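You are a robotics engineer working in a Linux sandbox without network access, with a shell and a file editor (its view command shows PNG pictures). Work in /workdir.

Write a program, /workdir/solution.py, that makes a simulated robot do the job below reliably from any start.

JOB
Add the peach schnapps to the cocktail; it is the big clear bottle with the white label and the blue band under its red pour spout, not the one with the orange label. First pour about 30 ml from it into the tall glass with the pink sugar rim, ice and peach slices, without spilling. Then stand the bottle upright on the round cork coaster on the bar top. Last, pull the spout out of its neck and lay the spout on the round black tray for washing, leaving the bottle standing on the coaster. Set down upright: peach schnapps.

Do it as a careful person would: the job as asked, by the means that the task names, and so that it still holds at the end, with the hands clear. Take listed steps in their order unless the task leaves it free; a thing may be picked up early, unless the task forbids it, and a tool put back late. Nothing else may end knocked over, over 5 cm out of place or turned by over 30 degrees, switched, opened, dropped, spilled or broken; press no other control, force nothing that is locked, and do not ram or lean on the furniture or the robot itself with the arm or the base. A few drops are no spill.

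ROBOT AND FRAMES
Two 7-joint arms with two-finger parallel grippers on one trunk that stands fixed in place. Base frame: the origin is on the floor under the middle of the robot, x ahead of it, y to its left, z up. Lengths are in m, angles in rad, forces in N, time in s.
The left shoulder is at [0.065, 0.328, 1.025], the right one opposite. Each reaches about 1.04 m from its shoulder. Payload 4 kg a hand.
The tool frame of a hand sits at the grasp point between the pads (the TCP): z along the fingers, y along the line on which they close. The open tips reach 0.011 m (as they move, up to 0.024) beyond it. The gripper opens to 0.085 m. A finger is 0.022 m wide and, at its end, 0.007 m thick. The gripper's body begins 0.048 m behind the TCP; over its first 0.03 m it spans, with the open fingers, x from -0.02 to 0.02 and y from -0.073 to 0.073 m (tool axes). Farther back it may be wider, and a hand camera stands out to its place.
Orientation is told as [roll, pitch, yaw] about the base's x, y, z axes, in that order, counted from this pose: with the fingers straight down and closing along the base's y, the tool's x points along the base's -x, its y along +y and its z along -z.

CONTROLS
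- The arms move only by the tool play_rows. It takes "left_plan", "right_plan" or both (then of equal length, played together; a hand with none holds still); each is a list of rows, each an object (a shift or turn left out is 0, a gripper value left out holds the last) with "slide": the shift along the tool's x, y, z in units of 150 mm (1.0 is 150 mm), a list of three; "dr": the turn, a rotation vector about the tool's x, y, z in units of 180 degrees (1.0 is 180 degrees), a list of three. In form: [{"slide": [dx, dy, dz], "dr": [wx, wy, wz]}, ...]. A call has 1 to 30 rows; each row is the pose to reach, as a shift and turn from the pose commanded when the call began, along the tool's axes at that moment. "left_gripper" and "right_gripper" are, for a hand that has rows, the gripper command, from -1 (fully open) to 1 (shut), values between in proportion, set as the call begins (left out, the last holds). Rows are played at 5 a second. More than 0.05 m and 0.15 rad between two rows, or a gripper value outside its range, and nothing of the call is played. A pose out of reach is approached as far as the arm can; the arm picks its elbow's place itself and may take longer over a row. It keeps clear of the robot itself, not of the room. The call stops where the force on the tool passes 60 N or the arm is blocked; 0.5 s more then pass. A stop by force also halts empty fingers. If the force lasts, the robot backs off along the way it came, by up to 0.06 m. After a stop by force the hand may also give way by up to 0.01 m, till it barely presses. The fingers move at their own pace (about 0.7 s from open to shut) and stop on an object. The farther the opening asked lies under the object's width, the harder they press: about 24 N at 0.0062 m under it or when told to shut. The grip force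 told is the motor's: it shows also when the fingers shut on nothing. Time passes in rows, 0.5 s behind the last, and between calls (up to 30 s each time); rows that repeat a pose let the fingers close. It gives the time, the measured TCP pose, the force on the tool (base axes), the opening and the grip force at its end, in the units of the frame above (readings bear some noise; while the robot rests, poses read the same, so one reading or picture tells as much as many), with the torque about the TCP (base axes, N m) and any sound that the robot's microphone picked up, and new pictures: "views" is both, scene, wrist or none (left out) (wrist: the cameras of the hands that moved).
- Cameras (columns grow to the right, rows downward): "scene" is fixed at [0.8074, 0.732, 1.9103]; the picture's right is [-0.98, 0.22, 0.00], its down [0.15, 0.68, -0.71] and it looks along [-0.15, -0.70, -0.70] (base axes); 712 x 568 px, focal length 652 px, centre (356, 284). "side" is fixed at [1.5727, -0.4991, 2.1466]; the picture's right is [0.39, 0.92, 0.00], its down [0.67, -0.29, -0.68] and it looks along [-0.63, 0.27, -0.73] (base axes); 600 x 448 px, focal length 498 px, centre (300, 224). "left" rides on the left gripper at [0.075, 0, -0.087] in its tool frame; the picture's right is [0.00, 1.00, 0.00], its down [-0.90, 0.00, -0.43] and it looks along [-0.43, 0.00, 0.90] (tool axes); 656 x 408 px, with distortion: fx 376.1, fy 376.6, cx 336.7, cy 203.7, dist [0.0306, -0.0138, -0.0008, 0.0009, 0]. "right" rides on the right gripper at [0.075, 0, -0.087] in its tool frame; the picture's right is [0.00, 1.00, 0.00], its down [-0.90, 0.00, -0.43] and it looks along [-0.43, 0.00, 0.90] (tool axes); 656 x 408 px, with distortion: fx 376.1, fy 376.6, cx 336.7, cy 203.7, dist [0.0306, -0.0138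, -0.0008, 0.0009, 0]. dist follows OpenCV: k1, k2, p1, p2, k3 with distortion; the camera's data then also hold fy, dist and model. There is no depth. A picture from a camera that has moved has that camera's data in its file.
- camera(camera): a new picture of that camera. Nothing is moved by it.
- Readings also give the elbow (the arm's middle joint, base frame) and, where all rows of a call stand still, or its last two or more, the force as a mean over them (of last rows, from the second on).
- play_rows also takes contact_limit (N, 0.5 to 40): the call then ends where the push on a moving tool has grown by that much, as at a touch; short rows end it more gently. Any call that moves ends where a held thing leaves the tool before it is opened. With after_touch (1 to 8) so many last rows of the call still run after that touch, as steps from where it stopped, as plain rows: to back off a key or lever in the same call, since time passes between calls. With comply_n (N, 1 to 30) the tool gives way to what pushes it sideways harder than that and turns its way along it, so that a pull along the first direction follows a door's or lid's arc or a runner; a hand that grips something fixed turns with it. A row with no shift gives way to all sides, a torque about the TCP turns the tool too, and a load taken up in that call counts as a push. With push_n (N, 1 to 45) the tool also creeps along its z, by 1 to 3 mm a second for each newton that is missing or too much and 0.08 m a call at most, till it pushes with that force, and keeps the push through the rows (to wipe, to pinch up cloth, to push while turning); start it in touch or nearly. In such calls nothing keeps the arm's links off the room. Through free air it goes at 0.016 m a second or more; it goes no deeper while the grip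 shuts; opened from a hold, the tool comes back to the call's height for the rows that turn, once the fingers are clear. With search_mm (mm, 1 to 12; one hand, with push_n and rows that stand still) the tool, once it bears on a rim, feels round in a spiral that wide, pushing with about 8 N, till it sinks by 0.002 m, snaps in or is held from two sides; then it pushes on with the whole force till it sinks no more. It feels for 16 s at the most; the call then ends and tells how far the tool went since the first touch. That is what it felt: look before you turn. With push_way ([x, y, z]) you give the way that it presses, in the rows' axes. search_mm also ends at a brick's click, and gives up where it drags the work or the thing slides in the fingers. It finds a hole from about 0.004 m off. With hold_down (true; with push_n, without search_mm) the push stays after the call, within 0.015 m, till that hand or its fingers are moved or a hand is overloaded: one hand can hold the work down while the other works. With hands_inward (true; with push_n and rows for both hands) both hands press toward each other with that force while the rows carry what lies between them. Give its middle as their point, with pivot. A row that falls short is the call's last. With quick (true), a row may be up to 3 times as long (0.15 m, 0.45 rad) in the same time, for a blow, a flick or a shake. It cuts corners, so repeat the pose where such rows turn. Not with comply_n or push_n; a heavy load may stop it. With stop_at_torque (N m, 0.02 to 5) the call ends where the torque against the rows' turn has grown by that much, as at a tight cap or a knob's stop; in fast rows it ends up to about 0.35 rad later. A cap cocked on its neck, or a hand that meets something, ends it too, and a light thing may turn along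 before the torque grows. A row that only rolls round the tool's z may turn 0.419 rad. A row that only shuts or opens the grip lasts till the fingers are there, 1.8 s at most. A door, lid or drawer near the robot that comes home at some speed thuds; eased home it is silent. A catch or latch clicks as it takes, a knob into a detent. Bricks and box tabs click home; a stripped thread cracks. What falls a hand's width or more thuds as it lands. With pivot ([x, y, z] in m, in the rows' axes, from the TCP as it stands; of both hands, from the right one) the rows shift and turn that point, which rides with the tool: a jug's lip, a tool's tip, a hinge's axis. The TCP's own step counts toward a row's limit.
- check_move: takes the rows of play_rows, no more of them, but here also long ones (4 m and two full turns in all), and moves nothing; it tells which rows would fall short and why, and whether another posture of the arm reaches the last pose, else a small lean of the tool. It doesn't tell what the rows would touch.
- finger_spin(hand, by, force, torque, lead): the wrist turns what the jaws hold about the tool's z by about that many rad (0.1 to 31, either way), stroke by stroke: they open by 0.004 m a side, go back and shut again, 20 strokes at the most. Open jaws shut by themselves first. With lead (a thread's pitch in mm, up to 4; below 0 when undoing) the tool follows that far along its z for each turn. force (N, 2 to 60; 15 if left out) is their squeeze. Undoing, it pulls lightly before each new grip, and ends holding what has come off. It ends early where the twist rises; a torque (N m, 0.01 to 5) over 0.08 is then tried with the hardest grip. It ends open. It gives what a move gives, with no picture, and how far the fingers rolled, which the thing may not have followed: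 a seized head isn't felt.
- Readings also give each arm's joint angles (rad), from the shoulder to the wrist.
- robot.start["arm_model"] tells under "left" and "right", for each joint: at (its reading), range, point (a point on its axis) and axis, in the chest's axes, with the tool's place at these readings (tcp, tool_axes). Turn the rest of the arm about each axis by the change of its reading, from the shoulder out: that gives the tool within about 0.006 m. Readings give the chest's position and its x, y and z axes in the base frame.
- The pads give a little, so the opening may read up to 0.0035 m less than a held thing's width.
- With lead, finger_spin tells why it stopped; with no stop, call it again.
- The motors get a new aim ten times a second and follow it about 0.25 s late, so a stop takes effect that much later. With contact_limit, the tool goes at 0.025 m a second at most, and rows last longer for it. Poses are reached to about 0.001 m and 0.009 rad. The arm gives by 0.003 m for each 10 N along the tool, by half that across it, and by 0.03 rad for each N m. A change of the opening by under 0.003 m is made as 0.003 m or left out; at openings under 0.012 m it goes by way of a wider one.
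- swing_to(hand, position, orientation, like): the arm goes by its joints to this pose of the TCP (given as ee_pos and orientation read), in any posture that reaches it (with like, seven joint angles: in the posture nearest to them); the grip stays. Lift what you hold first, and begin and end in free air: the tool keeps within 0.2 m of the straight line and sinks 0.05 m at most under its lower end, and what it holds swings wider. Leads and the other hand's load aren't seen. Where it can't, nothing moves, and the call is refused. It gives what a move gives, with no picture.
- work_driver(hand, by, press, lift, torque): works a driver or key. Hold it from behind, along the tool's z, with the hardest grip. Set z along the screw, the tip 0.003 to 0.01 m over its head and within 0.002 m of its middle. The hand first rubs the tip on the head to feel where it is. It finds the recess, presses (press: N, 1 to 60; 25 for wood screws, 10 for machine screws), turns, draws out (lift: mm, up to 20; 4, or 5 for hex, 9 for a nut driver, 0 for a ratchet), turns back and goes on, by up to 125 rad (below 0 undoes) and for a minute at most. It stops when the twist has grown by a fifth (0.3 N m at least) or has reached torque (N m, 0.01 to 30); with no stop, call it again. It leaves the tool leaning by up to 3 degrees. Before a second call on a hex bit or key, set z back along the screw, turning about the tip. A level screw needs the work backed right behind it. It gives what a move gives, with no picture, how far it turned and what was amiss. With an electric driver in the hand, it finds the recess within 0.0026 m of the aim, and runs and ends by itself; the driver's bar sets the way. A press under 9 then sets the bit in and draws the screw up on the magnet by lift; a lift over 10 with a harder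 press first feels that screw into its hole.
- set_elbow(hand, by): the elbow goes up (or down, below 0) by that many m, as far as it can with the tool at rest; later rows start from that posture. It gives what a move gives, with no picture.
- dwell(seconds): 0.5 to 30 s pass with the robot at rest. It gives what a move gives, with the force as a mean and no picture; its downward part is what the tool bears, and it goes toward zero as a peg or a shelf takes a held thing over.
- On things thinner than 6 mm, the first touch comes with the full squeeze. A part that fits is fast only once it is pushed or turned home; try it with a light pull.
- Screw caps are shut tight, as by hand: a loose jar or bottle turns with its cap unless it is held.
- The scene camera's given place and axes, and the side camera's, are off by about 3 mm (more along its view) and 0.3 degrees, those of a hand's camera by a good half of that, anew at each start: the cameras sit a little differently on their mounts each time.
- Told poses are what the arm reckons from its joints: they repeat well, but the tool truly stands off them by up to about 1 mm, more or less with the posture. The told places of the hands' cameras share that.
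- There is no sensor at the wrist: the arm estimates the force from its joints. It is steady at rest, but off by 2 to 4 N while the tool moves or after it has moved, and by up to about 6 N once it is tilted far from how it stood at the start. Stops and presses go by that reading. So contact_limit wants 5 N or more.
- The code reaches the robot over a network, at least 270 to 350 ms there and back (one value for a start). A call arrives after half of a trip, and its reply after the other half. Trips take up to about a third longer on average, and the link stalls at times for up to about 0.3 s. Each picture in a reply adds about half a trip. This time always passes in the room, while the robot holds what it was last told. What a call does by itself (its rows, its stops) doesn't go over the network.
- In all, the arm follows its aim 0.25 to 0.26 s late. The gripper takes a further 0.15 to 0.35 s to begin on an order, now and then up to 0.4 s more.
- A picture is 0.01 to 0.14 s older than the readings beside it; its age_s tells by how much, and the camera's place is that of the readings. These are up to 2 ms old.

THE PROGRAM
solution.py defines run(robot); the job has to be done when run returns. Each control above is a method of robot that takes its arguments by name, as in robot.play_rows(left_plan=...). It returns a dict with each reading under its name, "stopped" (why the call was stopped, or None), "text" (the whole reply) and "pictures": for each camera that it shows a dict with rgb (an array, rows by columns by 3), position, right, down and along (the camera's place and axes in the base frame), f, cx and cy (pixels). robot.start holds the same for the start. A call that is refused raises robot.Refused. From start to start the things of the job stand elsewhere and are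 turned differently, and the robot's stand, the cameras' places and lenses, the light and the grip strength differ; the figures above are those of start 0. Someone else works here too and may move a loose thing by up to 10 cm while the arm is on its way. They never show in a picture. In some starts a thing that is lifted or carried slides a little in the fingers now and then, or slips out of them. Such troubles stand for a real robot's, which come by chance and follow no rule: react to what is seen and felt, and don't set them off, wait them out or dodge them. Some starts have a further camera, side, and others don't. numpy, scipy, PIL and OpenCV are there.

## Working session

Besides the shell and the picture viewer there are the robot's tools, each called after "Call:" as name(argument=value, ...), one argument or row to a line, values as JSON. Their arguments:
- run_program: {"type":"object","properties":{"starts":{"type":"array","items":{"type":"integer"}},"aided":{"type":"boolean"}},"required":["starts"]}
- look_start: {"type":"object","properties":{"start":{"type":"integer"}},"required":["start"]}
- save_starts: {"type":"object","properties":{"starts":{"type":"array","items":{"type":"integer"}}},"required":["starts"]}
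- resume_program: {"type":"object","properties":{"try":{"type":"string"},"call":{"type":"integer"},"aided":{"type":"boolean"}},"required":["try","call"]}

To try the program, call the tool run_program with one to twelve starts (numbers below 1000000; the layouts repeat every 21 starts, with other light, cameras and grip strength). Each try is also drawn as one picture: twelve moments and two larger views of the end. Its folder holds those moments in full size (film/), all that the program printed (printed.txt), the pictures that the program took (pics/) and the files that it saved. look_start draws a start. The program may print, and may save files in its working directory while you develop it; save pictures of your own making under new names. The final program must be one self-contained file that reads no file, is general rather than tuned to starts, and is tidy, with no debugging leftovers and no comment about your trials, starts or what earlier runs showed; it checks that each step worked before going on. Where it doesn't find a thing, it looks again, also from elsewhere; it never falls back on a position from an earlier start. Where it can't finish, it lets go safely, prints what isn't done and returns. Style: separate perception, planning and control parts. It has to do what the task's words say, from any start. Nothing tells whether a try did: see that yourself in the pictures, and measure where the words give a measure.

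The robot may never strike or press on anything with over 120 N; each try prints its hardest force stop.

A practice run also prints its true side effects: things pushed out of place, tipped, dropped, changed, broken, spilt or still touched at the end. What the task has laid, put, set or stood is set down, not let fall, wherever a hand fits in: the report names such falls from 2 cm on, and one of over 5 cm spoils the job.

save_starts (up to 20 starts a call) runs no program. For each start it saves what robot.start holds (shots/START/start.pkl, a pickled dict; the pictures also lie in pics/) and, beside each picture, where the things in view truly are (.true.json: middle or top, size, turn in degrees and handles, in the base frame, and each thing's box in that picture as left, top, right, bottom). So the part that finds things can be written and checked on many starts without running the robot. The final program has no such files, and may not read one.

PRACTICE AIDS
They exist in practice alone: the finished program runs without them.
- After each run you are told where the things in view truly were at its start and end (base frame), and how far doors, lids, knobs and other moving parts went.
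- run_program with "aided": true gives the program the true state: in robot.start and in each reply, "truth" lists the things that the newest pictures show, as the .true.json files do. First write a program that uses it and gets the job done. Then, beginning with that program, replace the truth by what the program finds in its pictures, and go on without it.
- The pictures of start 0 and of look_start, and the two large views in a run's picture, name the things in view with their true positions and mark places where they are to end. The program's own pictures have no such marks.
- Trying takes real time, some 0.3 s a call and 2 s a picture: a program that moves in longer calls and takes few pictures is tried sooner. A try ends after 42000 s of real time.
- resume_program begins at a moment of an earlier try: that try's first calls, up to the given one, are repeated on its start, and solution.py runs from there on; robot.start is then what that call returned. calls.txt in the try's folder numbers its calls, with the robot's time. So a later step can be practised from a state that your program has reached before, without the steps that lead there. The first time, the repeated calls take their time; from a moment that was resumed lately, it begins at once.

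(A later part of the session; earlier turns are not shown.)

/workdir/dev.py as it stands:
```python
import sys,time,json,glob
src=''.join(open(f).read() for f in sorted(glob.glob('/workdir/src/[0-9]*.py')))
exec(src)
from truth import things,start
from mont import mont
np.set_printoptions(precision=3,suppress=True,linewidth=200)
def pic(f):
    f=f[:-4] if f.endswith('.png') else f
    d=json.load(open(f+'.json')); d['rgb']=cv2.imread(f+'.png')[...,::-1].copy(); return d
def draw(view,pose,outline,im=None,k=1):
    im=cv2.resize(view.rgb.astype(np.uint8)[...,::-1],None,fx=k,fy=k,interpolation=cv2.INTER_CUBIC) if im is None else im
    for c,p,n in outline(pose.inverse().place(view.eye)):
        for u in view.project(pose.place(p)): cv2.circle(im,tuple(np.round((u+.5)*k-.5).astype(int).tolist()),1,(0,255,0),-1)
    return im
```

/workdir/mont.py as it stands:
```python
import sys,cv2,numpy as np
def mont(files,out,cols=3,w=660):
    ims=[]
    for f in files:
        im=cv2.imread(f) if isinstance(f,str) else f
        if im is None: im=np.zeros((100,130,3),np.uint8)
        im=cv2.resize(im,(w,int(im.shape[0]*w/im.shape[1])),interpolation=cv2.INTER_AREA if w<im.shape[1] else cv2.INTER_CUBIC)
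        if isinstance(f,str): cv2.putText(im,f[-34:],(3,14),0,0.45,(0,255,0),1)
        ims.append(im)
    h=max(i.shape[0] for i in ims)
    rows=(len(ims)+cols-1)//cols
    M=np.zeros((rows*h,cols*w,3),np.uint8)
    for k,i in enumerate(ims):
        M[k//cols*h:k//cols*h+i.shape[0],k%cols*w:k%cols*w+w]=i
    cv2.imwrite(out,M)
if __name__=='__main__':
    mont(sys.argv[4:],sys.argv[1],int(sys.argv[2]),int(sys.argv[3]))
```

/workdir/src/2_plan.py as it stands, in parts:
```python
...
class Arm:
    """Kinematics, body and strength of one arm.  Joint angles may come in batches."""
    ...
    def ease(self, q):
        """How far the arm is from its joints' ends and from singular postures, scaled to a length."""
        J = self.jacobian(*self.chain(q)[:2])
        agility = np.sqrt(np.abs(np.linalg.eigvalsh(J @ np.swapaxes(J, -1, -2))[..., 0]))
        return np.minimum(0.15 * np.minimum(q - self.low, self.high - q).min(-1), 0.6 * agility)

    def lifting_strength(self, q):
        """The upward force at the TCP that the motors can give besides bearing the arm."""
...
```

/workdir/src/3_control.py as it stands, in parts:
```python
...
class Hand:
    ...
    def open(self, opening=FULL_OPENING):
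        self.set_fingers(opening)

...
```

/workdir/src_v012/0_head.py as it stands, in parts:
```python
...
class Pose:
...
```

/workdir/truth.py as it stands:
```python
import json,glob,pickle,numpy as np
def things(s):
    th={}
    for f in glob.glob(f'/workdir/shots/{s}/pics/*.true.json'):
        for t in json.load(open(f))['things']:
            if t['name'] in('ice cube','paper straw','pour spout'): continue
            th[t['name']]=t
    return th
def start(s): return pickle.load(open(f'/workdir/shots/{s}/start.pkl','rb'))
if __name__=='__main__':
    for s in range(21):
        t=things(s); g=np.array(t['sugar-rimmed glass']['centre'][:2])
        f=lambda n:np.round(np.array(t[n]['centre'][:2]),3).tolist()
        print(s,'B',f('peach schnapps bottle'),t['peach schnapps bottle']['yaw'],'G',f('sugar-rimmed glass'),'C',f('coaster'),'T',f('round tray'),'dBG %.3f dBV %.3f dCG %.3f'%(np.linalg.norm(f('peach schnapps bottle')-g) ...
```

Call:
run_program(
  starts=[52,53,54,55,56,57,58,59,60,61,62,69],
)

```text
start 52: the program ran to its end; ended at 186 s after 97 calls; force stops 0; side effects: none; picture: runs/013_start52/film.png
truly, at the start (base frame, m): peach schnapps bottle middle [0.462, -0.226, 1.091], turned -14.0 degrees; sugar-rimmed glass middle [0.644, 0.038, 1.058], turned 90.0 degrees; coaster middle [0.473, 0.018, 0.948], turned 109.0 degrees; round tray middle [0.965, 0.045, 0.957], turned 86.0 degrees; pour spout middle [0.462, -0.226, 1.252], turned -14.0 degrees; peach vodka bottle middle [0.66, -0.318, 1.088], turned 114.0 degrees; pour spout middle [0.66, -0.318, 1.246], turned 114.0 degrees; ice cube middle [0.637, 0.051, 1.166], turned 97.0 degrees; ice bucket middle [0.735, 0.46, 1.005], turned 90.0 degrees; ice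 cube middle [0.74, 0.474, 1.006], turned 156.0 degrees; ice cube middle [0.651, 0.024, 1.139], turned 88.0 degrees; ice cube middle [0.736, 0.523, 0.991], turned 62.0 degrees; peach slice middle [0.698, -0.57, 0.958], turned -90.0 degrees; paper straw middle [0.678, 0.638, 1.053], turned -132.0 degrees; twist-off cap middle [0.815, -0.305, 1.171], turned 120.0 degrees; paper straw middle [0.67, 0.663, 1.053], turned 166.0 degrees
truly, at the end (base frame, m): peach schnapps bottle middle [0.477, 0.023, 1.097], turned -3.0 degrees; sugar-rimmed glass middle [0.644, 0.038, 1.058], turned 90.0 degrees; coaster middle [0.474, 0.018, 0.948], turned 109.0 degrees; round tray middle [0.965, 0.045, 0.957], turned 86.0 degrees; pour spout middle [0.66, -0.318, 1.246], turned 114.0 degrees; ice cube middle [0.637, 0.051, 1.166], turned 97.0 degrees; ice cube middle [0.651, 0.024, 1.138], turned 88.0 degrees; twist-off cap middle [0.815, -0.305, 1.171], turned 120.0 degrees; peach vodka bottle middle [0.66, -0.318, 1.088], turned 114.0 degrees; scored flap middle [0.9, -0.212, 1.04], turned to 0.0 degrees (shut 0.0, open 80.0); ring pull middle [0.908, -0.233, 1.042], turned to -0.0 degrees (shut 0.0, open 85.0); peach bellini bottle middle [0.815, -0.305, 1.058], turned 120.0 degrees
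truly, parts that move: scored flap turns from 0 (shut) to 80 (open) degrees: 0 at the start, 0 to 0 on the way, 0 at the end; ring pull turns from 0 (shut) to 85 (open) degrees: -0 at the start, -0 to -0 on the way, -0 at the end
The level in the bottle could not be read; the dose is by time alone.
Done: the schnapps is poured, the bottle stands on the coaster, the spout lies on the tray.

start 53: the program ran to its end; ended at 189 s after 95 calls; force stops 0; side effects: none; picture: runs/013_start53/film.png
truly, at the start (base frame, m): peach schnapps bottle middle [0.503, -0.104, 1.091], turned -9.0 degrees; sugar-rimmed glass middle [0.744, -0.062, 1.058], turned 90.0 degrees; coaster middle [0.562, 0.113, 0.948], turned 81.0 degrees; round tray middle [1.024, -0.076, 0.957], turned 90.0 degrees; pour spout middle [0.503, -0.104, 1.252], turned -9.0 degrees; peach vodka bottle middle [0.76, -0.418, 1.088], turned 114.0 degrees; pour spout middle [0.76, -0.418, 1.246], turned 114.0 degrees; ice cube middle [0.785, 0.316, 1.001], turned 48.0 degrees; ice cube middle [0.791, 0.401, 0.993], turned 103.0 degrees; ice cube middle [0.724, -0.057, 1.14], turned 84.0 degrees
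truly, at the end (base frame, m): peach schnapps bottle middle [0.561, 0.113, 1.097], turned 26.0 degrees; sugar-rimmed glass middle [0.744, -0.062, 1.058], turned 90.0 degrees; coaster middle [0.561, 0.112, 0.948], turned 81.0 degrees; round tray middle [1.024, -0.076, 0.957], turned 90.0 degrees; pour spout middle [0.76, -0.418, 1.246], turned 114.0 degrees; ice cube middle [0.737, -0.049, 1.166], turned 97.0 degrees; ice cube middle [0.751, -0.076, 1.138], turned 88.0 degrees; ice cube middle [0.724, -0.057, 1.139], turned 84.0 degrees; ice cube middle [0.754, -0.047, 1.138], turned 85.0 degrees; twist-off cap middle [0.915, -0.405, 1.171], turned 120.0 degrees; peach vodka bottle middle [0.76, -0.418, 1.088], turned 114.0 degrees
truly, parts that move: scored flap turns from 0 (shut) to 80 (open) degrees: 0 at the start, 0 to 0 on the way, 0 at the end; ring pull turns from 0 (shut) to 85 (open) degrees: -0 at the start, -0 to -0 on the way, -0 at the end
The level has sunk by about 32 ml.
Done: the schnapps is poured, the bottle stands on the coaster, the spout lies on the tray.

start 54: the program ran to its end; ended at 205 s after 103 calls; force stops 0; side effects: none; picture: runs/013_start54/film.png
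truly, at the start (base frame, m): peach schnapps bottle middle [0.441, -0.228, 1.091], turned 67.0 degrees; sugar-rimmed glass middle [0.644, 0.038, 1.058], turned 90.0 degrees; coaster middle [0.459, 0.172, 0.948], turned 113.0 degrees; round tray middle [0.88, 0.04, 0.957], turned 90.0 degrees; pour spout middle [0.441, -0.228, 1.252], turned 67.0 degrees; peach vodka bottle middle [0.66, -0.318, 1.088], turned 114.0 degrees; pour spout middle [0.66, -0.318, 1.246], turned 114.0 degrees; twist-off cap middle [0.815, -0.305, 1.171], turned 120.0 degrees; peach bellini bottle middle [0.815, -0.305, 1.058], turned 120.0 degrees; ice cube middle [0.685, 0.416, 1.001], turned 48.0 degrees; ice cube middle [0.672, 0.462, 0.995], turned 94.0 degrees; peach slice middle [0.698, -0.57, 0.958], turned -90.0 degrees; peach bowl middle [0.72, -0.57, 0.973], turned 90.0 degrees; ice cube middle [0.711, 0.403, 0.992], turned 108.0 degrees; peach slice middle [0.742, -0.57, 0.958], turned 90.0 degrees; ice cube middle [0.714, 0.437, 0.993], turned 106.0 degrees
truly, at the end (base frame, m): peach schnapps bottle middle [0.458, 0.172, 1.097], turned 27.0 degrees; sugar-rimmed glass middle [0.644, 0.038, 1.058], turned 90.0 degrees; coaster middle [0.458, 0.171, 0.948], turned 113.0 degrees; round tray middle [0.88, 0.04, 0.957], turned 90.0 degrees; pour spout middle [0.66, -0.318, 1.246], turned 114.0 degrees; ice cube middle [0.637, 0.051, 1.166], turned 97.0 degrees; ice cube middle [0.651, 0.024, 1.138], turned 88.0 degrees; ice cube middle [0.624, 0.043, 1.139], turned 84.0 degrees; ice cube middle [0.654, 0.053, 1.138], turned 85.0 degrees; peach chunk middle [0.671, 0.045, 1.113], turned 104.0 degrees; twist-off cap middle [0.815, -0.305, 1.171], turned 120.0 degrees; ice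 cube middle [0.629, 0.047, 1.109], turned 18.0 degrees; ice cube middle [0.685, 0.416, 1.001], turned 48.0 degrees; ice cube middle [0.735, 0.41, 1.012], turned 84.0 degrees; ice cube middle [0.772, 0.406, 1.015], turned 123.0 degrees; ice cube middle [0.711, 0.403, 0.992], turned 108.0 degrees
truly, parts that move: scored flap turns from 0 (shut) to 80 (open) degrees: 0 at the start, 0 to 0 on the way, 0 at the end; ring pull turns from 0 (shut) to 85 (open) degrees: -0 at the start, -0 to -0 on the way, -0 at the end
The level has sunk by about 28 ml.
Setback: there is no free way to a place to look from.
Setback: there is no free way to a place to look from.
Setback: there is no free way to a place to look from.
Setback: there is no free way to a place to look from.
Setback: there is no free way to a place to look from.
Setback: there is no free way to a place to look from.
Setback: there is no free way to a place to look from.
Setback: there is no free way to a place to look from.
Done: the schnapps is poured, the bottle stands on the coaster, the spout lies on the tray.

start 55: the program ran to its end; ended at 165 s after 86 calls; force stops 0; side effects: none; picture: runs/013_start55/film.png
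truly, at the start (base frame, m): peach schnapps bottle middle [0.629, -0.179, 1.091], turned -171.0 degrees; sugar-rimmed glass middle [0.694, -0.062, 1.058], turned 90.0 degrees; coaster middle [0.508, 0.039, 0.948], turned -128.0 degrees; round tray middle [0.93, -0.06, 0.957], turned 90.0 degrees; pour spout middle [0.629, -0.179, 1.252], turned -171.0 degrees; peach vodka bottle middle [0.71, -0.418, 1.088], turned 114.0 degrees; pour spout middle [0.71, -0.418, 1.246], turned 114.0 degrees; ice cube middle [0.722, 0.362, 0.995], turned 94.0 degrees; ice cube middle [0.735, 0.316, 1.001], turned 48.0 degrees; ice cube middle [0.741, 0.401, 0.993], turned 103.0 degrees; ice cube middle [0.754, 0.367, 0.994], turned -135.0 degrees; ice cube middle [0.761, 0.303, 0.992], turned 108.0 degrees; ice cube middle [0.764, 0.337, 0.993], turned 106.0 degrees; paper straw middle [0.722, 0.549, 1.053], turned -165.0 degrees; paper straw middle [0.728, 0.538, 1.053], turned -132.0 degrees; ice cube middle [0.701, -0.076, 1.139], turned 88.0 degrees
truly, at the end (base frame, m): peach schnapps bottle middle [0.624, -0.174, 1.091], turned 115.0 degrees; sugar-rimmed glass middle [0.694, -0.062, 1.058], turned 90.0 degrees; coaster middle [0.508, 0.039, 0.948], turned -128.0 degrees; round tray middle [0.93, -0.06, 0.957], turned 90.0 degrees; pour spout middle [0.624, -0.174, 1.252], turned 115.0 degrees; pour spout middle [0.71, -0.418, 1.246], turned 114.0 degrees; ice cube middle [0.687, -0.049, 1.166], turned 97.0 degrees; ice cube middle [0.674, -0.057, 1.14], turned 84.0 degrees; ice cube middle [0.701, -0.076, 1.138], turned 88.0 degrees; ice cube middle [0.704, -0.047, 1.139], turned 84.0 degrees; peach vodka bottle middle [0.71, -0.418, 1.088], turned 114.0 degrees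; twist-off cap middle [0.865, -0.405, 1.171], turned 120.0 degrees
truly, parts that move: scored flap turns from 0 (shut) to 80 (open) degrees: 0 at the start, 0 to 0 on the way, 0 at the end; ring pull turns from 0 (shut) to 85 (open) degrees: -0 at the start, -0 to -0 on the way, -0 at the end
Setback: the left arm did not get where it should: stopped in row 4 (left hand): the arm was blocked; the commanded pose is now the measured one.
Setback: the left arm did not get where it should: it fell short.
Setback: the left arm did not get where it should: stopped in row 4 (left hand): the arm was blocked; the commanded pose is now the measured one.
Setback: the left arm did not get where it should: it fell short.
Setback: the left arm did not get where it should: stopped in row 4 (left hand): the arm was blocked; the commanded pose is now the measured one.
Setback: the left arm did not get where it should: it fell short.
Setback: the left arm did not get where it should: stopped in row 4 (left hand): the arm was blocked; the commanded pose is now the measured one.
Setback: the bottle did not meet what it should stand on.
Setback: the left arm did not get where it should: stopped in row 3 (left hand): the arm was blocked; the commanded pose is now the measured one.
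Setback: the left arm did not get where it should: it fell short.
Setback: the left arm did not get where it should: stopped in row 4 (left hand): the arm was blocked; the commanded pose is now the measured one.
Setback: the bottle did not meet what it should stand on.
Setback: the left arm did not get where it should: stopped in row 2 (left hand): the arm was blocked; the commanded pose is now the measured one.
Setback: the left arm did not get where it should: it fell short.
Setback: the left arm did not get where it should: it fell short.
Not done: pouring the schnapps; standing the bottle on the coaster; pulling the spout; laying the spout on the tray.

start 56: the program ran to its end; ended at 170 s after 87 calls; force stops 0; side effects: none; picture: runs/013_start56/film.png
truly, at the start (base frame, m): peach schnapps bottle middle [0.46, -0.145, 1.091], turned 43.0 degrees; sugar-rimmed glass middle [0.644, -0.012, 1.058], turned 90.0 degrees; coaster middle [0.473, 0.054, 0.948], turned -60.0 degrees; round tray middle [0.88, -0.01, 0.957], turned 90.0 degrees; pour spout middle [0.46, -0.145, 1.252], turned 43.0 degrees; peach vodka bottle middle [0.66, -0.368, 1.088], turned 114.0 degrees; pour spout middle [0.66, -0.368, 1.246], turned 114.0 degrees; ice cube middle [0.672, 0.412, 0.995], turned 94.0 degrees; ice cube middle [0.691, 0.451, 0.993], turned 103.0 degrees; ice cube middle [0.704, 0.417, 0.994], turned -135.0 degrees; ice cube middle [0.714, 0.387, 0.993], turned 106.0 degrees; ice cube middle [0.735, 0.36, 1.012], turned 84.0 degrees; ice cube middle [0.725, 0.446, 0.989], turned 149.0 degrees; ice bucket middle [0.735, 0.41, 1.005], turned 90.0 degrees; ice cube middle [0.74, 0.424, 1.006], turned 156.0 degrees; paper straw middle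 [0.678, 0.588, 1.053], turned -132.0 degrees
truly, at the end (base frame, m): peach schnapps bottle middle [0.471, 0.052, 1.097], turned -5.0 degrees; sugar-rimmed glass middle [0.644, -0.012, 1.058], turned 90.0 degrees; coaster middle [0.472, 0.054, 0.948], turned -60.0 degrees; round tray middle [0.88, -0.01, 0.957], turned 90.0 degrees; pour spout middle [0.66, -0.368, 1.246], turned 114.0 degrees; ice cube middle [0.637, 0.001, 1.166], turned 97.0 degrees; ice cube middle [0.651, -0.026, 1.138], turned 88.0 degrees; ice cube middle [0.624, -0.007, 1.139], turned 84.0 degrees; twist-off cap middle [0.815, -0.355, 1.171], turned 120.0 degrees; ice cube middle [0.654, 0.003, 1.138], turned 85.0 degrees; peach vodka bottle middle [0.66, -0.368, 1.088], turned 114.0 degrees; peach bellini bottle middle [0.815, -0.355, 1.058], turned 120.0 degrees
truly, parts that move: scored flap turns from 0 (shut) to 80 (open) degrees: 0 at the start, 0 to 0 on the way, 0 at the end; ring pull turns from 0 (shut) to 85 (open) degrees: -0 at the start, -0 to -0 on the way, -0 at the end
The level has sunk by about 32 ml.
Done: the schnapps is poured, the bottle stands on the coaster, the spout lies on the tray.

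start 57: the program ran to its end; ended at 177 s after 92 calls; force stops 0; side effects: none; picture: runs/013_start57/film.png
truly, at the start (base frame, m): peach schnapps bottle middle [0.602, -0.262, 1.091], turned 17.0 degrees; sugar-rimmed glass middle [0.694, -0.062, 1.058], turned 90.0 degrees; coaster middle [0.645, 0.167, 0.948], turned -11.0 degrees; round tray middle [0.93, -0.06, 0.957], turned 90.0 degrees; pour spout middle [0.602, -0.262, 1.252], turned 17.0 degrees; peach vodka bottle middle [0.71, -0.418, 1.088], turned 114.0 degrees; pour spout middle [0.71, -0.418, 1.246], turned 114.0 degrees; paper straw middle [0.728, 0.538, 1.053], turned -132.0 degrees; ice cube middle [0.701, -0.076, 1.139], turned 88.0 degrees; paper straw middle [0.72, 0.563, 1.053], turned 166.0 degrees; ice cube middle [0.687, -0.049, 1.166], turned 97.0 degrees; paper straw middle [0.723, 0.571, 1.053], turned 154.0 degrees; ice bucket middle [0.785, 0.36, 1.005], turned 90.0 degrees; paper straw middle [0.728, 0.579, 1.053], turned 143.0 degrees; ice cube middle [0.704, -0.047, 1.139], turned 84.0 degrees; ice cube middle [0.786, 0.423, 0.991], turned 62.0 degrees
truly, at the end (base frame, m): peach schnapps bottle middle [0.641, 0.168, 1.097], turned 22.0 degrees; sugar-rimmed glass middle [0.694, -0.062, 1.058], turned 90.0 degrees; coaster middle [0.644, 0.166, 0.948], turned -12.0 degrees; round tray middle [0.931, -0.06, 0.957], turned 90.0 degrees; pour spout middle [0.71, -0.418, 1.246], turned 114.0 degrees; twist-off cap middle [0.865, -0.405, 1.171], turned 120.0 degrees; ice cube middle [0.687, -0.049, 1.166], turned 97.0 degrees; ice cube middle [0.701, -0.076, 1.138], turned 88.0 degrees; ice cube middle [0.674, -0.057, 1.139], turned 84.0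 degrees; ice cube middle [0.704, -0.047, 1.138], turned 85.0 degrees; peach vodka bottle middle [0.71, -0.418, 1.088], turned 114.0 degrees; peach bellini bottle middle [0.865, -0.405, 1.058], turned 120.0 degrees
truly, parts that move: scored flap turns from 0 (shut) to 80 (open) degrees: 0 at the start, 0 to 0 on the way, 0 at the end; ring pull turns from 0 (shut) to 85 (open) degrees: -0 at the start, -0 to -0 on the way, -0 at the end
The level has sunk by about 29 ml.
Done: the schnapps is poured, the bottle stands on the coaster, the spout lies on the tray.

start 58: the program ran to its end; ended at 170 s after 90 calls; force stops 0; side effects: none; picture: runs/013_start58/film.png
truly, at the start (base frame, m): peach schnapps bottle middle [0.555, -0.137, 1.091], turned 21.0 degrees; sugar-rimmed glass middle [0.694, -0.012, 1.058], turned 90.0 degrees; coaster middle [0.539, 0.065, 0.948], turned -153.0 degrees; round tray middle [0.93, -0.01, 0.957], turned 90.0 degrees; pour spout middle [0.555, -0.137, 1.252], turned 21.0 degrees; peach vodka bottle middle [0.71, -0.368, 1.088], turned 114.0 degrees; pour spout middle [0.71, -0.368, 1.246], turned 114.0 degrees; ice cube middle [0.741, 0.451, 0.993], turned 103.0 degrees; ice cube middle [0.754, 0.417, 0.994], turned -135.0 degrees; ice bucket middle [0.785, 0.41, 1.005], turned 90.0 degrees; paper straw middle [0.728, 0.588, 1.053], turned -132.0 degrees; ice cube middle [0.79, 0.424, 1.006], turned 156.0 degrees; paper straw middle [0.722, 0.599, 1.053], turned -165.0 degrees; ice cube middle [0.674, -0.007, 1.14], turned 84.0 degrees
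truly, at the end (base frame, m): peach schnapps bottle middle [0.54, 0.068, 1.097], turned 22.0 degrees; sugar-rimmed glass middle [0.694, -0.012, 1.058], turned 90.0 degrees; coaster middle [0.54, 0.064, 0.948], turned -153.0 degrees; round tray middle [0.93, -0.01, 0.957], turned 90.0 degrees; ice cube middle [0.687, 0.001, 1.166], turned 97.0 degrees; ice cube middle [0.674, -0.007, 1.14], turned 84.0 degrees
truly, parts that move: scored flap turns from 0 (shut) to 80 (open) degrees: 0 at the start, 0 to 0 on the way, 0 at the end; ring pull turns from 0 (shut) to 85 (open) degrees: -0 at the start, -0 to -0 on the way, -0 at the end
The level in the bottle could not be read; the dose is by time alone.
Done: the schnapps is poured, the bottle stands on the coaster, the spout lies on the tray.

start 59: the program ran to its end; ended at 198 s after 108 calls; force stops 0; side effects: none; picture: runs/013_start59/film.png
truly, at the start (base frame, m): peach schnapps bottle middle [0.513, -0.11, 1.091], turned -12.0 degrees; sugar-rimmed glass middle [0.644, -0.062, 1.058], turned 90.0 degrees; coaster middle [0.432, 0.144, 0.948], turned 9.0 degrees; round tray middle [0.88, -0.06, 0.957], turned 90.0 degrees; pour spout middle [0.513, -0.11, 1.252], turned -12.0 degrees; peach vodka bottle middle [0.66, -0.418, 1.088], turned 114.0 degrees; pour spout middle [0.66, -0.418, 1.246], turned 114.0 degrees; ice cube middle [0.672, 0.362, 0.995], turned 94.0 degrees; ice cube middle [0.685, 0.316, 1.001], turned 48.0 degrees; ice cube middle [0.681, 0.33, 0.976], turned 106.0 degrees; ice cube middle [0.691, 0.401, 0.993], turned 103.0 degrees; ice cube middle [0.704, 0.367, 0.994], turned -135.0 degrees; ice cube middle [0.711, 0.303, 0.992], turned 108.0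 degrees; ice cube middle [0.714, 0.337, 0.993], turned 106.0 degrees; paper straw middle [0.678, 0.538, 1.053], turned -132.0 degrees; paper straw middle [0.672, 0.549, 1.053], turned -165.0 degrees
truly, at the end (base frame, m): peach schnapps bottle middle [0.429, 0.148, 1.097], turned -15.0 degrees; sugar-rimmed glass middle [0.644, -0.062, 1.058], turned 90.0 degrees; coaster middle [0.431, 0.144, 0.948], turned 9.0 degrees; round tray middle [0.88, -0.06, 0.957], turned 90.0 degrees; pour spout middle [0.66, -0.418, 1.246], turned 114.0 degrees; twist-off cap middle [0.815, -0.405, 1.171], turned 120.0 degrees; ice cube middle [0.637, -0.049, 1.166], turned 97.0 degrees; ice cube middle [0.651, -0.076, 1.138], turned 88.0 degrees; ice cube middle [0.654, -0.047, 1.138], turned 85.0 degrees; ice cube middle [0.685, 0.316, 1.001], turned 48.0 degrees; ice cube middle [0.735, 0.31, 1.012], turned 84.0 degrees; peach vodka bottle middle [0.66, -0.418, 1.088], turned 114.0 degrees; ice cube middle [0.772, 0.306, 1.015], turned 123.0 degrees; ice cube middle [0.711, 0.303, 0.992], turned 108.0 degrees; ice cube middle [0.672, 0.362, 0.995], turned 94.0 degrees; ice cube middle [0.714, 0.337, 0.993], turned 106.0 degrees
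truly, parts that move: scored flap turns from 0 (shut) to 80 (open) degrees: 0 at the start, 0 to 0 on the way, 0 at the end; ring pull turns from 0 (shut) to 85 (open) degrees: -0 at the start, -0 to -0 on the way, -0 at the end
The level in the bottle could not be read; the dose is by time alone.
Setback: there is no free way to a place to look from.
Setback: there is no free way to a place to look from.
Setback: there is no free way to a place to look from.
Setback: there is no free way to a place to look from.
Setback: there is no free way to a place to look from.
Setback: there is no free way to a place to look from.
Setback: there is no free way to a place to look from.
Setback: there is no free way to a place to look from.
Done: the schnapps is poured, the bottle stands on the coaster, the spout lies on the tray.

start 60: the program ran to its end; ended at 165 s after 87 calls; force stops 0; side effects: none; picture: runs/013_start60/film.png
truly, at the start (base frame, m): peach schnapps bottle middle [0.574, -0.151, 1.091], turned 100.0 degrees; sugar-rimmed glass middle [0.694, -0.062, 1.058], turned 90.0 degrees; coaster middle [0.551, -0.026, 0.948], turned -8.0 degrees; round tray middle [0.93, -0.06, 0.957], turned 90.0 degrees; pour spout middle [0.574, -0.151, 1.252], turned 100.0 degrees; peach vodka bottle middle [0.71, -0.418, 1.088], turned 114.0 degrees; pour spout middle [0.71, -0.418, 1.246], turned 114.0 degrees; ice cube middle [0.722, 0.362, 0.995], turned 94.0 degrees; ice cube middle [0.735, 0.316, 1.001], turned 48.0 degrees; ice cube middle [0.674, -0.057, 1.14], turned 84.0 degrees; ice cube middle [0.761, 0.303, 0.992], turned 108.0 degrees; paper straw middle [0.728, 0.538, 1.053], turned -132.0 degrees; ice cube middle [0.701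, -0.076, 1.139], turned 88.0 degrees; paper straw middle [0.72, 0.563, 1.053], turned 166.0 degrees; ice cube middle [0.687, -0.049, 1.166], turned 97.0 degrees; ice cube middle [0.785, 0.31, 1.012], turned 84.0 degrees
truly, at the end (base frame, m): peach schnapps bottle middle [0.547, -0.029, 1.097], turned 25.0 degrees; sugar-rimmed glass middle [0.694, -0.062, 1.058], turned 90.0 degrees; coaster middle [0.55, -0.026, 0.948], turned -8.0 degrees; round tray middle [0.93, -0.06, 0.957], turned 90.0 degrees; pour spout middle [0.71, -0.418, 1.246], turned 114.0 degrees; ice cube middle [0.687, -0.049, 1.166], turned 97.0 degrees; twist-off cap middle [0.865, -0.405, 1.171], turned 120.0 degrees; ice cube middle [0.701, -0.076, 1.138], turned 88.0 degrees; ice cube middle [0.674, -0.057, 1.139], turned 84.0 degrees; ice cube middle [0.704, -0.047, 1.138], turned 85.0 degrees; peach vodka bottle middle [0.71, -0.418, 1.088], turned 114.0 degrees; peach bellini bottle middle [0.865, -0.405, 1.058], turned 120.0 degrees
truly, parts that move: scored flap turns from 0 (shut) to 80 (open) degrees: 0 at the start, 0 to 0 on the way, 0 at the end; ring pull turns from 0 (shut) to 85 (open) degrees: -0 at the start, -0 to -0 on the way, -0 at the end
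The level has sunk by about 31 ml.
Done: the schnapps is poured, the bottle stands on the coaster, the spout lies on the tray.

start 61: the program ran to its end; ended at 217 s after 117 calls; force stops 0; side effects: none; picture: runs/013_start61/film.png
truly, at the start (base frame, m): peach schnapps bottle middle [0.539, 0.054, 1.091], turned -86.0 degrees; sugar-rimmed glass middle [0.644, 0.038, 1.058], turned 90.0 degrees; coaster middle [0.412, 0.239, 0.948], turned -163.0 degrees; round tray middle [0.88, 0.04, 0.957], turned 90.0 degrees; peach vodka bottle middle [0.66, -0.318, 1.088], turned 114.0 degrees; pour spout middle [0.66, -0.318, 1.246], turned 114.0 degrees; ice cube middle [0.685, 0.416, 1.001], turned 48.0 degrees; pour spout middle [0.539, 0.054, 1.252], turned -86.0 degrees; ice cube middle [0.672, 0.462, 0.995], turned 94.0 degrees; ice cube middle [0.714, 0.437, 0.993], turned 106.0 degrees; ice cube middle [0.704, 0.467, 0.994], turned -135.0 degrees; ice cube middle [0.691, 0.501, 0.993], turned 103.0 degrees; ice cube middle [0.735, 0.41, 1.012], turned 84.0 degrees; ice cube middle [0.637, 0.051, 1.166], turned 97.0 degrees; ice cube middle [0.654, 0.053, 1.139], turned 84.0 degrees; ice bucket middle [0.735, 0.46, 1.005], turned 90.0 degrees
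truly, at the end (base frame, m): peach schnapps bottle middle [0.406, 0.236, 1.097], turned 4.0 degrees; sugar-rimmed glass middle [0.644, 0.038, 1.058], turned 90.0 degrees; coaster middle [0.41, 0.237, 0.948], turned -163.0 degrees; round tray middle [0.88, 0.04, 0.957], turned 90.0 degrees; pour spout middle [0.66, -0.318, 1.246], turned 114.0 degrees; ice cube middle [0.637, 0.051, 1.166], turned 97.0 degrees; ice cube middle [0.651, 0.024, 1.138], turned 88.0 degrees; ice cube middle [0.624, 0.043, 1.139], turned 84.0 degrees; ice cube middle [0.654, 0.053, 1.138], turned 84.0 degrees; peach chunk middle [0.671, 0.045, 1.113], turned 104.0 degrees; twist-off cap middle [0.815, -0.305, 1.171], turned 120.0 degrees; ice cube middle [0.629, 0.047, 1.109], turned 18.0 degrees; ice cube middle [0.685, 0.416, 1.001], turned 48.0 degrees; ice cube middle [0.735, 0.41, 1.012], turned 84.0 degrees; ice cube middle [0.772, 0.406, 1.015], turned 123.0 degrees; ice cube middle [0.672, 0.462, 0.995], turned 94.0 degrees
truly, parts that move: scored flap turns from 0 (shut) to 80 (open) degrees: 0 at the start, 0 to 0 on the way, 0 at the end; ring pull turns from 0 (shut) to 85 (open) degrees: -0 at the start, -0 to -0 on the way, -0 at the end
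The level has sunk by about 31 ml.
Setback: there is no free way to a place to look from.
Setback: there is no free way to a place to look from.
Setback: there is no free way to a place to look from.
Setback: there is no free way to a place to look from.
Setback: there is no free way to a place to look from.
Setback: there is no free way to a place to look from.
Setback: there is no free way to a place to look from.
Setback: there is no free way to a place to look from.
Done: the schnapps is poured, the bottle stands on the coaster, the spout lies on the tray.

start 62: the program ran to its end; ended at 172 s after 91 calls; force stops 0; side effects: none; picture: runs/013_start62/film.png
truly, at the start (base frame, m): peach schnapps bottle middle [0.509, -0.128, 1.091], turned 82.0 degrees; sugar-rimmed glass middle [0.744, -0.012, 1.058], turned 90.0 degrees; coaster middle [0.69, 0.175, 0.948], turned 34.0 degrees; round tray middle [0.99, -0.023, 0.957], turned -179.0 degrees; pour spout middle [0.509, -0.128, 1.252], turned 82.0 degrees; peach vodka bottle middle [0.76, -0.368, 1.088], turned 114.0 degrees; pour spout middle [0.76, -0.368, 1.246], turned 114.0 degrees; ice cube middle [0.785, 0.366, 1.001], turned 48.0 degrees
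truly, at the end (base frame, m): peach schnapps bottle middle [0.688, 0.174, 1.097], turned 65.0 degrees; sugar-rimmed glass middle [0.744, -0.012, 1.058], turned 90.0 degrees; coaster middle [0.69, 0.174, 0.948], turned 34.0 degrees; round tray middle [0.99, -0.023, 0.957], turned -179.0 degrees; pour spout middle [0.76, -0.368, 1.246], turned 114.0 degrees; ice cube middle [0.737, 0.001, 1.166], turned 97.0 degrees; ice cube middle [0.751, -0.026, 1.138], turned 88.0 degrees; twist-off cap middle [0.915, -0.355, 1.171], turned 120.0 degrees; ice cube middle [0.754, 0.003, 1.138], turned 84.0 degrees; peach vodka bottle middle [0.76, -0.368, 1.088], turned 114.0 degrees; peach bellini bottle middle [0.915, -0.355, 1.058], turned 120.0 degrees
truly, parts that move: scored flap turns from 0 (shut) to 80 (open) degrees: 0 at the start, 0 to 0 on the way, 0 at the end; ring pull turns from 0 (shut) to 85 (open) degrees: -0 at the start, -0 to -0 on the way, -0 at the end
The level has sunk by about 30 ml.
Done: the schnapps is poured, the bottle stands on the coaster, the spout lies on the tray.

start 69: the program ran to its end; ended at 185 s after 102 calls; force stops 0; side effects: none; picture: runs/013_start69/film.png
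truly, at the start (base frame, m): peach schnapps bottle middle [0.496, 0.027, 1.091], turned 64.0 degrees; sugar-rimmed glass middle [0.694, -0.012, 1.058], turned 90.0 degrees; coaster middle [0.532, 0.184, 0.948], turned -157.0 degrees; round tray middle [0.963, -0.02, 0.957], turned -9.0 degrees; peach vodka bottle middle [0.71, -0.368, 1.088], turned 114.0 degrees; pour spout middle [0.496, 0.027, 1.252], turned 64.0 degrees; pour spout middle [0.71, -0.368, 1.246], turned 114.0 degrees; ice cube middle [0.722, 0.412, 0.995], turned 94.0 degrees; ice cube middle [0.735, 0.366, 1.001], turned 48.0 degrees; ice cube middle [0.731, 0.38, 0.976], turned 106.0 degrees; ice cube middle [0.741, 0.451, 0.993], turned 103.0 degrees; ice cube middle [0.761, 0.353, 0.992], turned 108.0 degrees; ice cube middle [0.754, 0.417, 0.994], turned -135.0 degrees; ice cube middle [0.764, 0.387, 0.993], turned 106.0 degrees; ice cube middle [0.785, 0.36, 1.012], turned 84.0 degrees; ice cube middle [0.775, 0.446, 0.989], turned 149.0 degrees
truly, at the end (base frame, m): peach schnapps bottle middle [0.531, 0.184, 1.097], turned 34.0 degrees; sugar-rimmed glass middle [0.694, -0.012, 1.058], turned 90.0 degrees; coaster middle [0.532, 0.183, 0.948], turned -157.0 degrees; round tray middle [0.963, -0.02, 0.957], turned -9.0 degrees; pour spout middle [0.71, -0.368, 1.246], turned 114.0 degrees; ice cube middle [0.687, 0.001, 1.166], turned 97.0 degrees; ice cube middle [0.701, -0.026, 1.138], turned 88.0 degrees; ice cube middle [0.674, -0.007, 1.14], turned 84.0 degrees; ice cube middle [0.704, 0.003, 1.138], turned 84.0 degrees; twist-off cap middle [0.865, -0.355, 1.171], turned 120.0 degrees; peach vodka bottle middle [0.71, -0.368, 1.088], turned 114.0 degrees
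truly, parts that move: scored flap turns from 0 (shut) to 80 (open) degrees: 0 at the start, 0 to 0 on the way, 0 at the end; ring pull turns from 0 (shut) to 85 (open) degrees: -0 at the start, -0 to -0 on the way, -0 at the end
The level has sunk by about 35 ml.
Done: the schnapps is poured, the bottle stands on the coaster, the spout lies on the tray.
```

```bash
cd /workdir; sed -n 14,62p runs/013_start55/log.txt | grep -v "cam " | grep -v "round glass" | cut -c1-175
```

```text
  > find_round tray [0.9267, -0.0617, 0.9469]
10 play_ r 3 t 35.2 [0.515, -0.3399, 1.3836] q [-1.48, 0.55, -1.61, 1.13, -0.38, 1.33, 0.99] e 1.388 F [-1.1, 0.8, 1.3] o 0.0853 0.1   
11 swing l 0 t 43.1 [0.5054, -0.1356, 1.407] q [0.33, 0.42, -1.25, 1.46, -1.16, -1.21, 1.54] e 1.4121 F [1.3, -0.8, 3.2] o 0.0853 0.1  [0.31, 0.45, -1.32, 1.46, -1.13, -1.26, 
12 play_ l 1 t 44.2 [0.5054, -0.1354, 1.4066] q [0.34, 0.42, -1.25, 1.45, -1.17, -1.23, 1.55] e 1.4108 F [-0.1, 0.8, 0.6] o 0.0853 0.1   
13 play_ l 5 t 46.1 [0.5054, -0.1345, 1.2394] q [0.41, 0.59, -1.13, 1.84, -0.91, -1.43, 1.1] e 1.3788 F [-0.2, -0.9, 2.3] o 0.0853 0.0   
16 play_ l 5 t 49.1 [0.5822, -0.1639, 1.1994] q [0.42, 0.75, -1.02, 1.7, -0.74, -1.35, 1.09] e 1.336 F [0.2, 1.0, 1.5] o 0.0853 0.2   
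19 play_ l 3 t 51.8 [0.6296, -0.1809, 1.1967] q [0.42, 0.82, -1.0, 1.56, -0.7, -1.25, 1.14] e 1.3171 F [-1.6, -0.3, 1.1] o 0.0853 0.1   
  > plan_stroke [25.0, -35.0]
22 play_ l 7 t 55.3 [0.6287, -0.1798, 1.198] q [1.05, 1.23, -0.73, 0.34, -0.88, -1.71, 1.66] e 1.1698 F [2.7, 1.6, 2.6] o 0.0853 0.2   
23 play_ l 1 t 56.3 [0.6296, -0.1815, 1.1977] q [1.05, 1.24, -0.72, 0.34, -0.88, -1.71, 1.65] e 1.1671 F [1.5, -0.3, 1.2] o 0.0853 0.1   
24 play_ l 4 t 58.7 [0.6294, -0.1811, 1.1981] q [1.05, 1.23, -0.72, 0.34, -0.88, -1.71, 1.65] e 1.1681 F [1.2, 1.5, 2.9] o 0.0299 33.2   
25 play_ l 14 t 62.4 [0.6288, -0.1807, 1.1983] q [0.19, 0.78, -1.06, 1.68, -0.47, -0.94, 1.01] e 1.326 F [-0.4, -1.7, 5.8] o 0.0296 33.3   
26 play_ l 4 t 64.8 [0.6292, -0.1807, 1.1972] q [0.19, 0.78, -1.05, 1.68, -0.48, -0.93, 1.02] e 1.327 F [2.2, -1.5, 1.3] o 0.0853 0.1   
  > plan_stroke [25.0, 10.0292]
29 play_ l 9 t 69.0 [0.6298, -0.1832, 1.1983] q [1.07, 1.24, -0.69, 0.29, -0.92, -1.69, 1.66] e 1.1641 F [-1.5, -0.5, 2.2] o 0.0853 0.0   
30 play_ l 4 t 71.6 [0.63, -0.1824, 1.1988] q [1.07, 1.24, -0.69, 0.29, -0.91, -1.69, 1.66] e 1.1638 F [-1.6, 0.5, 1.7] o 0.0296 32.8   
31 play_ l 4 t 73.3 [0.6289, -0.1842, 1.1991] q [0.84, 1.01, -0.81, 0.97, -0.91, -1.66, 1.38] e 1.251 F [3.3, -3.0, 4.4] o 0.0296 32.5   
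32 play_ l 4 t 76.3 [0.6288, -0.1839, 1.1987] q [0.83, 1.01, -0.81, 0.97, -0.92, -1.66, 1.38] e 1.252 F [1.2, -1.3, 0.3] o 0.0853 0.1   
  > plan_stroke [20.0, 20.0]
35 play_ l 2 t 78.7 [0.6311, -0.1873, 1.1966] q [0.99, 1.16, -0.73, 0.56, -0.92, -1.7, 1.56] e 1.1981 F [2.2, 1.0, 4.2] o 0.0853 0.1   
36 play_ l 1 t 79.7 [0.6326, -0.1873, 1.1981] q [0.99, 1.16, -0.73, 0.55, -0.92, -1.7, 1.56] e 1.1981 F [2.6, -2.1, 1.0] o 0.0853 0.1   
37 play_ l 27 t 85.9 [0.6315, -0.1867, 1.066] q [0.95, 1.28, -0.71, 0.74, -0.92, -1.76, 1.28] e 1.148 F [1.8, 1.0, 1.0] o 0.0853 0.0   
38 play_ l 4 t 88.0 [0.6317, -0.1868, 1.0666] q [0.95, 1.28, -0.71, 0.73, -0.92, -1.76, 1.28] e 1.148 F [1.3, 1.8, 1.6] o 0.0763 33.1   
39 play_ l 4 t 89.6 [0.6334, -0.1892, 1.0675] q [0.96, 1.28, -0.71, 0.71, -0.92, -1.75, 1.33] e 1.147 F [0.6, 0.9, -7.6] o 0.0763 32.9   
40 play_ l 4 t 91.7 [0.6331, -0.1878, 1.0678] q [0.96, 1.28, -0.7, 0.72, -0.94, -1.75, 1.32] e 1.15 F [1.4, 0.7, -3.1] o 0.0763 33.1 stopped in row 4 (left hand): the arm was 
41 play_ r 4 t 93.3 [0.5149, -0.3402, 1.3836] q [-1.49, 0.54, -1.62, 1.14, -0.38, 1.33, 0.99] e 1.3879 F [0.3, -0.2, -0.7] o 0.0853 0.0   
42 play_ l 2 t 94.5 [0.631, -0.1847, 1.0674] q [0.95, 1.27, -0.7, 0.75, -0.94, -1.76, 1.3] e 1.1529 F [1.2, -1.1, -8.4] o 0.0763 32.5   
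43 play_ l 2 t 95.7 [0.631, -0.1851, 1.067] q [0.95, 1.27, -0.7, 0.74, -0.94, -1.76, 1.29] e 1.153 F [0.3, -2.1, -6.9] o 0.0763 32.5   
44 play_ l 4 t 98.0 [0.6312, -0.185, 1.0674] q [0.95, 1.27, -0.68, 0.74, -0.96, -1.76, 1.3] e 1.1541 F [-0.3, -2.1, -4.5] o 0.0763 32.6 stopped in row 4 (left hand): the arm w
45 play_ r 4 t 99.7 [0.5149, -0.3403, 1.3836] q [-1.49, 0.54, -1.62, 1.14, -0.38, 1.33, 0.99] e 1.3879 F [0.1, -0.3, -0.7] o 0.0853 0.0   
46 play_ l 2 t 100.9 [0.6301, -0.1826, 1.0678] q [0.95, 1.26, -0.69, 0.77, -0.96, -1.76, 1.29] e 1.1571 F [2.0, -1.0, -6.9] o 0.0763 33.1   
47 play_ l 2 t 102.2 [0.6297, -0.1827, 1.0675] q [0.95, 1.26, -0.68, 0.77, -0.95, -1.76, 1.27] e 1.1571 F [2.2, 0.2, -6.6] o 0.0763 32.9   
48 play_ l 4 t 104.3 [0.6294, -0.1836, 1.0676] q [0.95, 1.26, -0.67, 0.76, -0.97, -1.76, 1.29] e 1.158 F [2.5, 0.9, -3.1] o 0.0763 33.0 stopped in row 4 (left hand): the arm w
49 play_ r 4 t 105.9 [0.5149, -0.3402, 1.3836] q [-1.49, 0.54, -1.62, 1.14, -0.38, 1.33, 0.99] e 1.3879 F [0.1, -0.2, -0.7] o 0.0853 0.1   
50 play_ l 2 t 107.1 [0.6281, -0.1819, 1.0674] q [0.95, 1.25, -0.67, 0.78, -0.97, -1.76, 1.27] e 1.16 F [1.3, -0.7, -7.2] o 0.0763 33.0   
51 play_ l 2 t 108.4 [0.6278, -0.1812, 1.0671] q [0.95, 1.25, -0.67, 0.78, -0.97, -1.76, 1.27] e 1.16 F [-2.2, 0.5, -7.0] o 0.0763 32.9   
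```

```bash
cd /workdir && ls runs/013_start55/film && python3 mont.py tmp/a.png 3 500 runs/013_start55/film/0[345]*.png
```

```text
00_0s.png
01_17s.png
02_32s.png
03_49s.png
04_62s.png
05_76s.png
06_92s.png
07_104s.png
08_118s.png
09_134s.png
10_150s.png
11_165s.png
```

View /workdir/tmp/a.png

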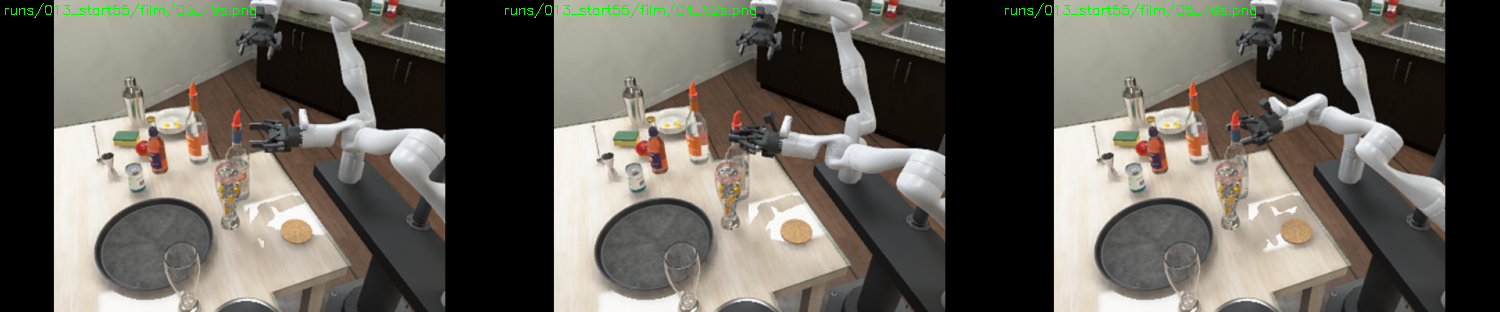

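```bash
cd /workdir && cat > t9.py <<'E'
exec(open('dev.py').read())
import re
st=start(6); ch=Pose(np.array(st['chest position']),np.array(st['chest axes']).T)
A={h[0]:Arm(st['arm_model'][h],ch) for h in ('left','right')}
for f in sorted(glob.glob(sys.argv[1]+'/log.txt')):
    S=[];E=[]
    for l in open(f):
        m=re.match(r'(\d+) (play_|set_e|swing) (.) .* \[([^\]]*)\] q \[([^\]]*)\] e (\S+) F \[([^\]]*)\] o (\S+)',l)
        if not m: continue
        q=np.array(eval(m[5]))
        if m[3]=='l' and 0.07<float(m[8])<0.08: S.append((round(float(A['l'].lifting_strength(q))),int(m[1])))
        E.append((round(float(A[m[3]].ease(q)),3),m[3],int(m[1])))
    print(f[5:-8],'strength',min(S),'ease',min(E))
E
python3 t9.py 'runs/01[23]*'; for s in 54 59 61; do grep -E "^[0-9]+ (play_|swing) l" runs/013_start$s/log.txt | grep -v " l 4 " | tail -3 | cut -c1-130; echo; done; grep -E "find_level|find_slide" runs/013_start5[289]/log.txt
```

```text
012_start42 strength (17, 89) ease (0.026, 'l', 109)
012_start43 strength (17, 44) ease (0.019, 'l', 25)
012_start44 strength (17, 43) ease (0.02, 'r', 1)
012_start45 strength (15, 38) ease (0.031, 'l', 24)
012_start46 strength (17, 49) ease (0.035, 'r', 2)
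012_start47 strength (17, 49) ease (0.02, 'r', 1)
012_start48 strength (21, 70) ease (0.023, 'l', 42)
012_start49 strength (17, 50) ease (0.026, 'l', 25)
012_start50 strength (17, 45) ease (-0.002, 'r', 76)
012_start51 strength (19, 40) ease (-0.002, 'r', 88)
013_start52 strength (17, 43) ease (0.035, 'l', 52)
013_start53 strength (17, 54) ease (0.032, 'l', 77)
013_start54 strength (17, 46) ease (-0.001, 'r', 1)
013_start55 strength (11, 38) ease (-0.002, 'l', 79)
013_start56 strength (17, 42) ease (0.03, 'l', 84)
013_start57 strength (17, 33) ease (0.026, 'r', 60)
013_start58 strength (17, 31) ease (0.035, 'l', 12)
013_start59 strength (17, 52) ease (0.039, 'l', 50)
013_start60 strength (17, 35) ease (0.036, 'r', 1)
013_start61 strength (17, 48) ease (0.024, 'l', 38)
013_start62 strength (17, 45) ease (0.031, 'r', 59)
013_start69 strength (21, 72) ease (0.023, 'l', 25)
71 play_ l 5 t 141.2 [0.4304, 0.2476, 1.0761] q [-1.33, 0.88, -0.99, 2.2, 2.08, -1.03, -0.58] e 1.2981 F [3.0, 1.9, -1.8] o 0.0852
75 play_ l 11 t 153.7 [0.4301, 0.2479, 1.4073] q [-1.78, 0.28, -1.41, 1.61, 1.85, -1.57, -1.49] e 1.4302 F [1.8, 2.3, -1.5] o 0.08
76 play_ l 5 t 156.3 [0.6186, 0.348, 1.3806] q [-1.01, 0.47, -0.93, 0.92, 2.52, -1.35, -2.06] e 1.4031 F [1.9, 1.9, -1.6] o 0.0852

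76 play_ l 5 t 138.3 [0.4285, 0.2286, 1.0756] q [-1.09, 0.93, -0.92, 1.92, 2.32, -1.29, -0.81] e 1.279 F [-3.8, -1.6, -1.1] o 0.08
80 play_ l 11 t 149.5 [0.4306, 0.2294, 1.409] q [-1.22, 0.48, -1.16, 1.35, 2.0, -1.68, -1.59] e 1.3999 F [-4.3, -1.3, -0.6] o 0.08
81 play_ l 7 t 152.4 [0.6165, 0.2529, 1.3791] q [-0.89, 0.32, -0.85, 1.09, 2.42, -1.2, -2.08] e 1.4258 F [-2.1, 0.8, -2.0] o 0.084

85 play_ l 5 t 157.9 [0.3804, 0.3123, 1.0742] q [-1.48, 0.8, -0.83, 2.17, 2.24, -1.29, -0.59] e 1.3221 F [-1.1, -1.4, -1.8] o 0.08
89 play_ l 11 t 169.5 [0.3802, 0.3108, 1.4065] q [-1.93, 0.26, -1.29, 1.59, 1.85, -1.84, -1.48] e 1.433 F [-2.2, -1.9, -1.9] o 0.0
90 play_ l 6 t 171.5 [0.618, 0.3462, 1.378] q [-1.0, 0.46, -0.9, 0.93, 2.49, -1.36, -2.05] e 1.4041 F [-2.3, -1.2, -1.8] o 0.0847 

runs/013_start52/log.txt:  > find_level 0.1357
runs/013_start52/log.txt:  > find_slide None
runs/013_start58/log.txt:  > find_level 0.154
runs/013_start58/log.txt:  > find_slide None
runs/013_start59/log.txt:  > find_level 0.1352
runs/013_start59/log.txt:  > find_slide None
```

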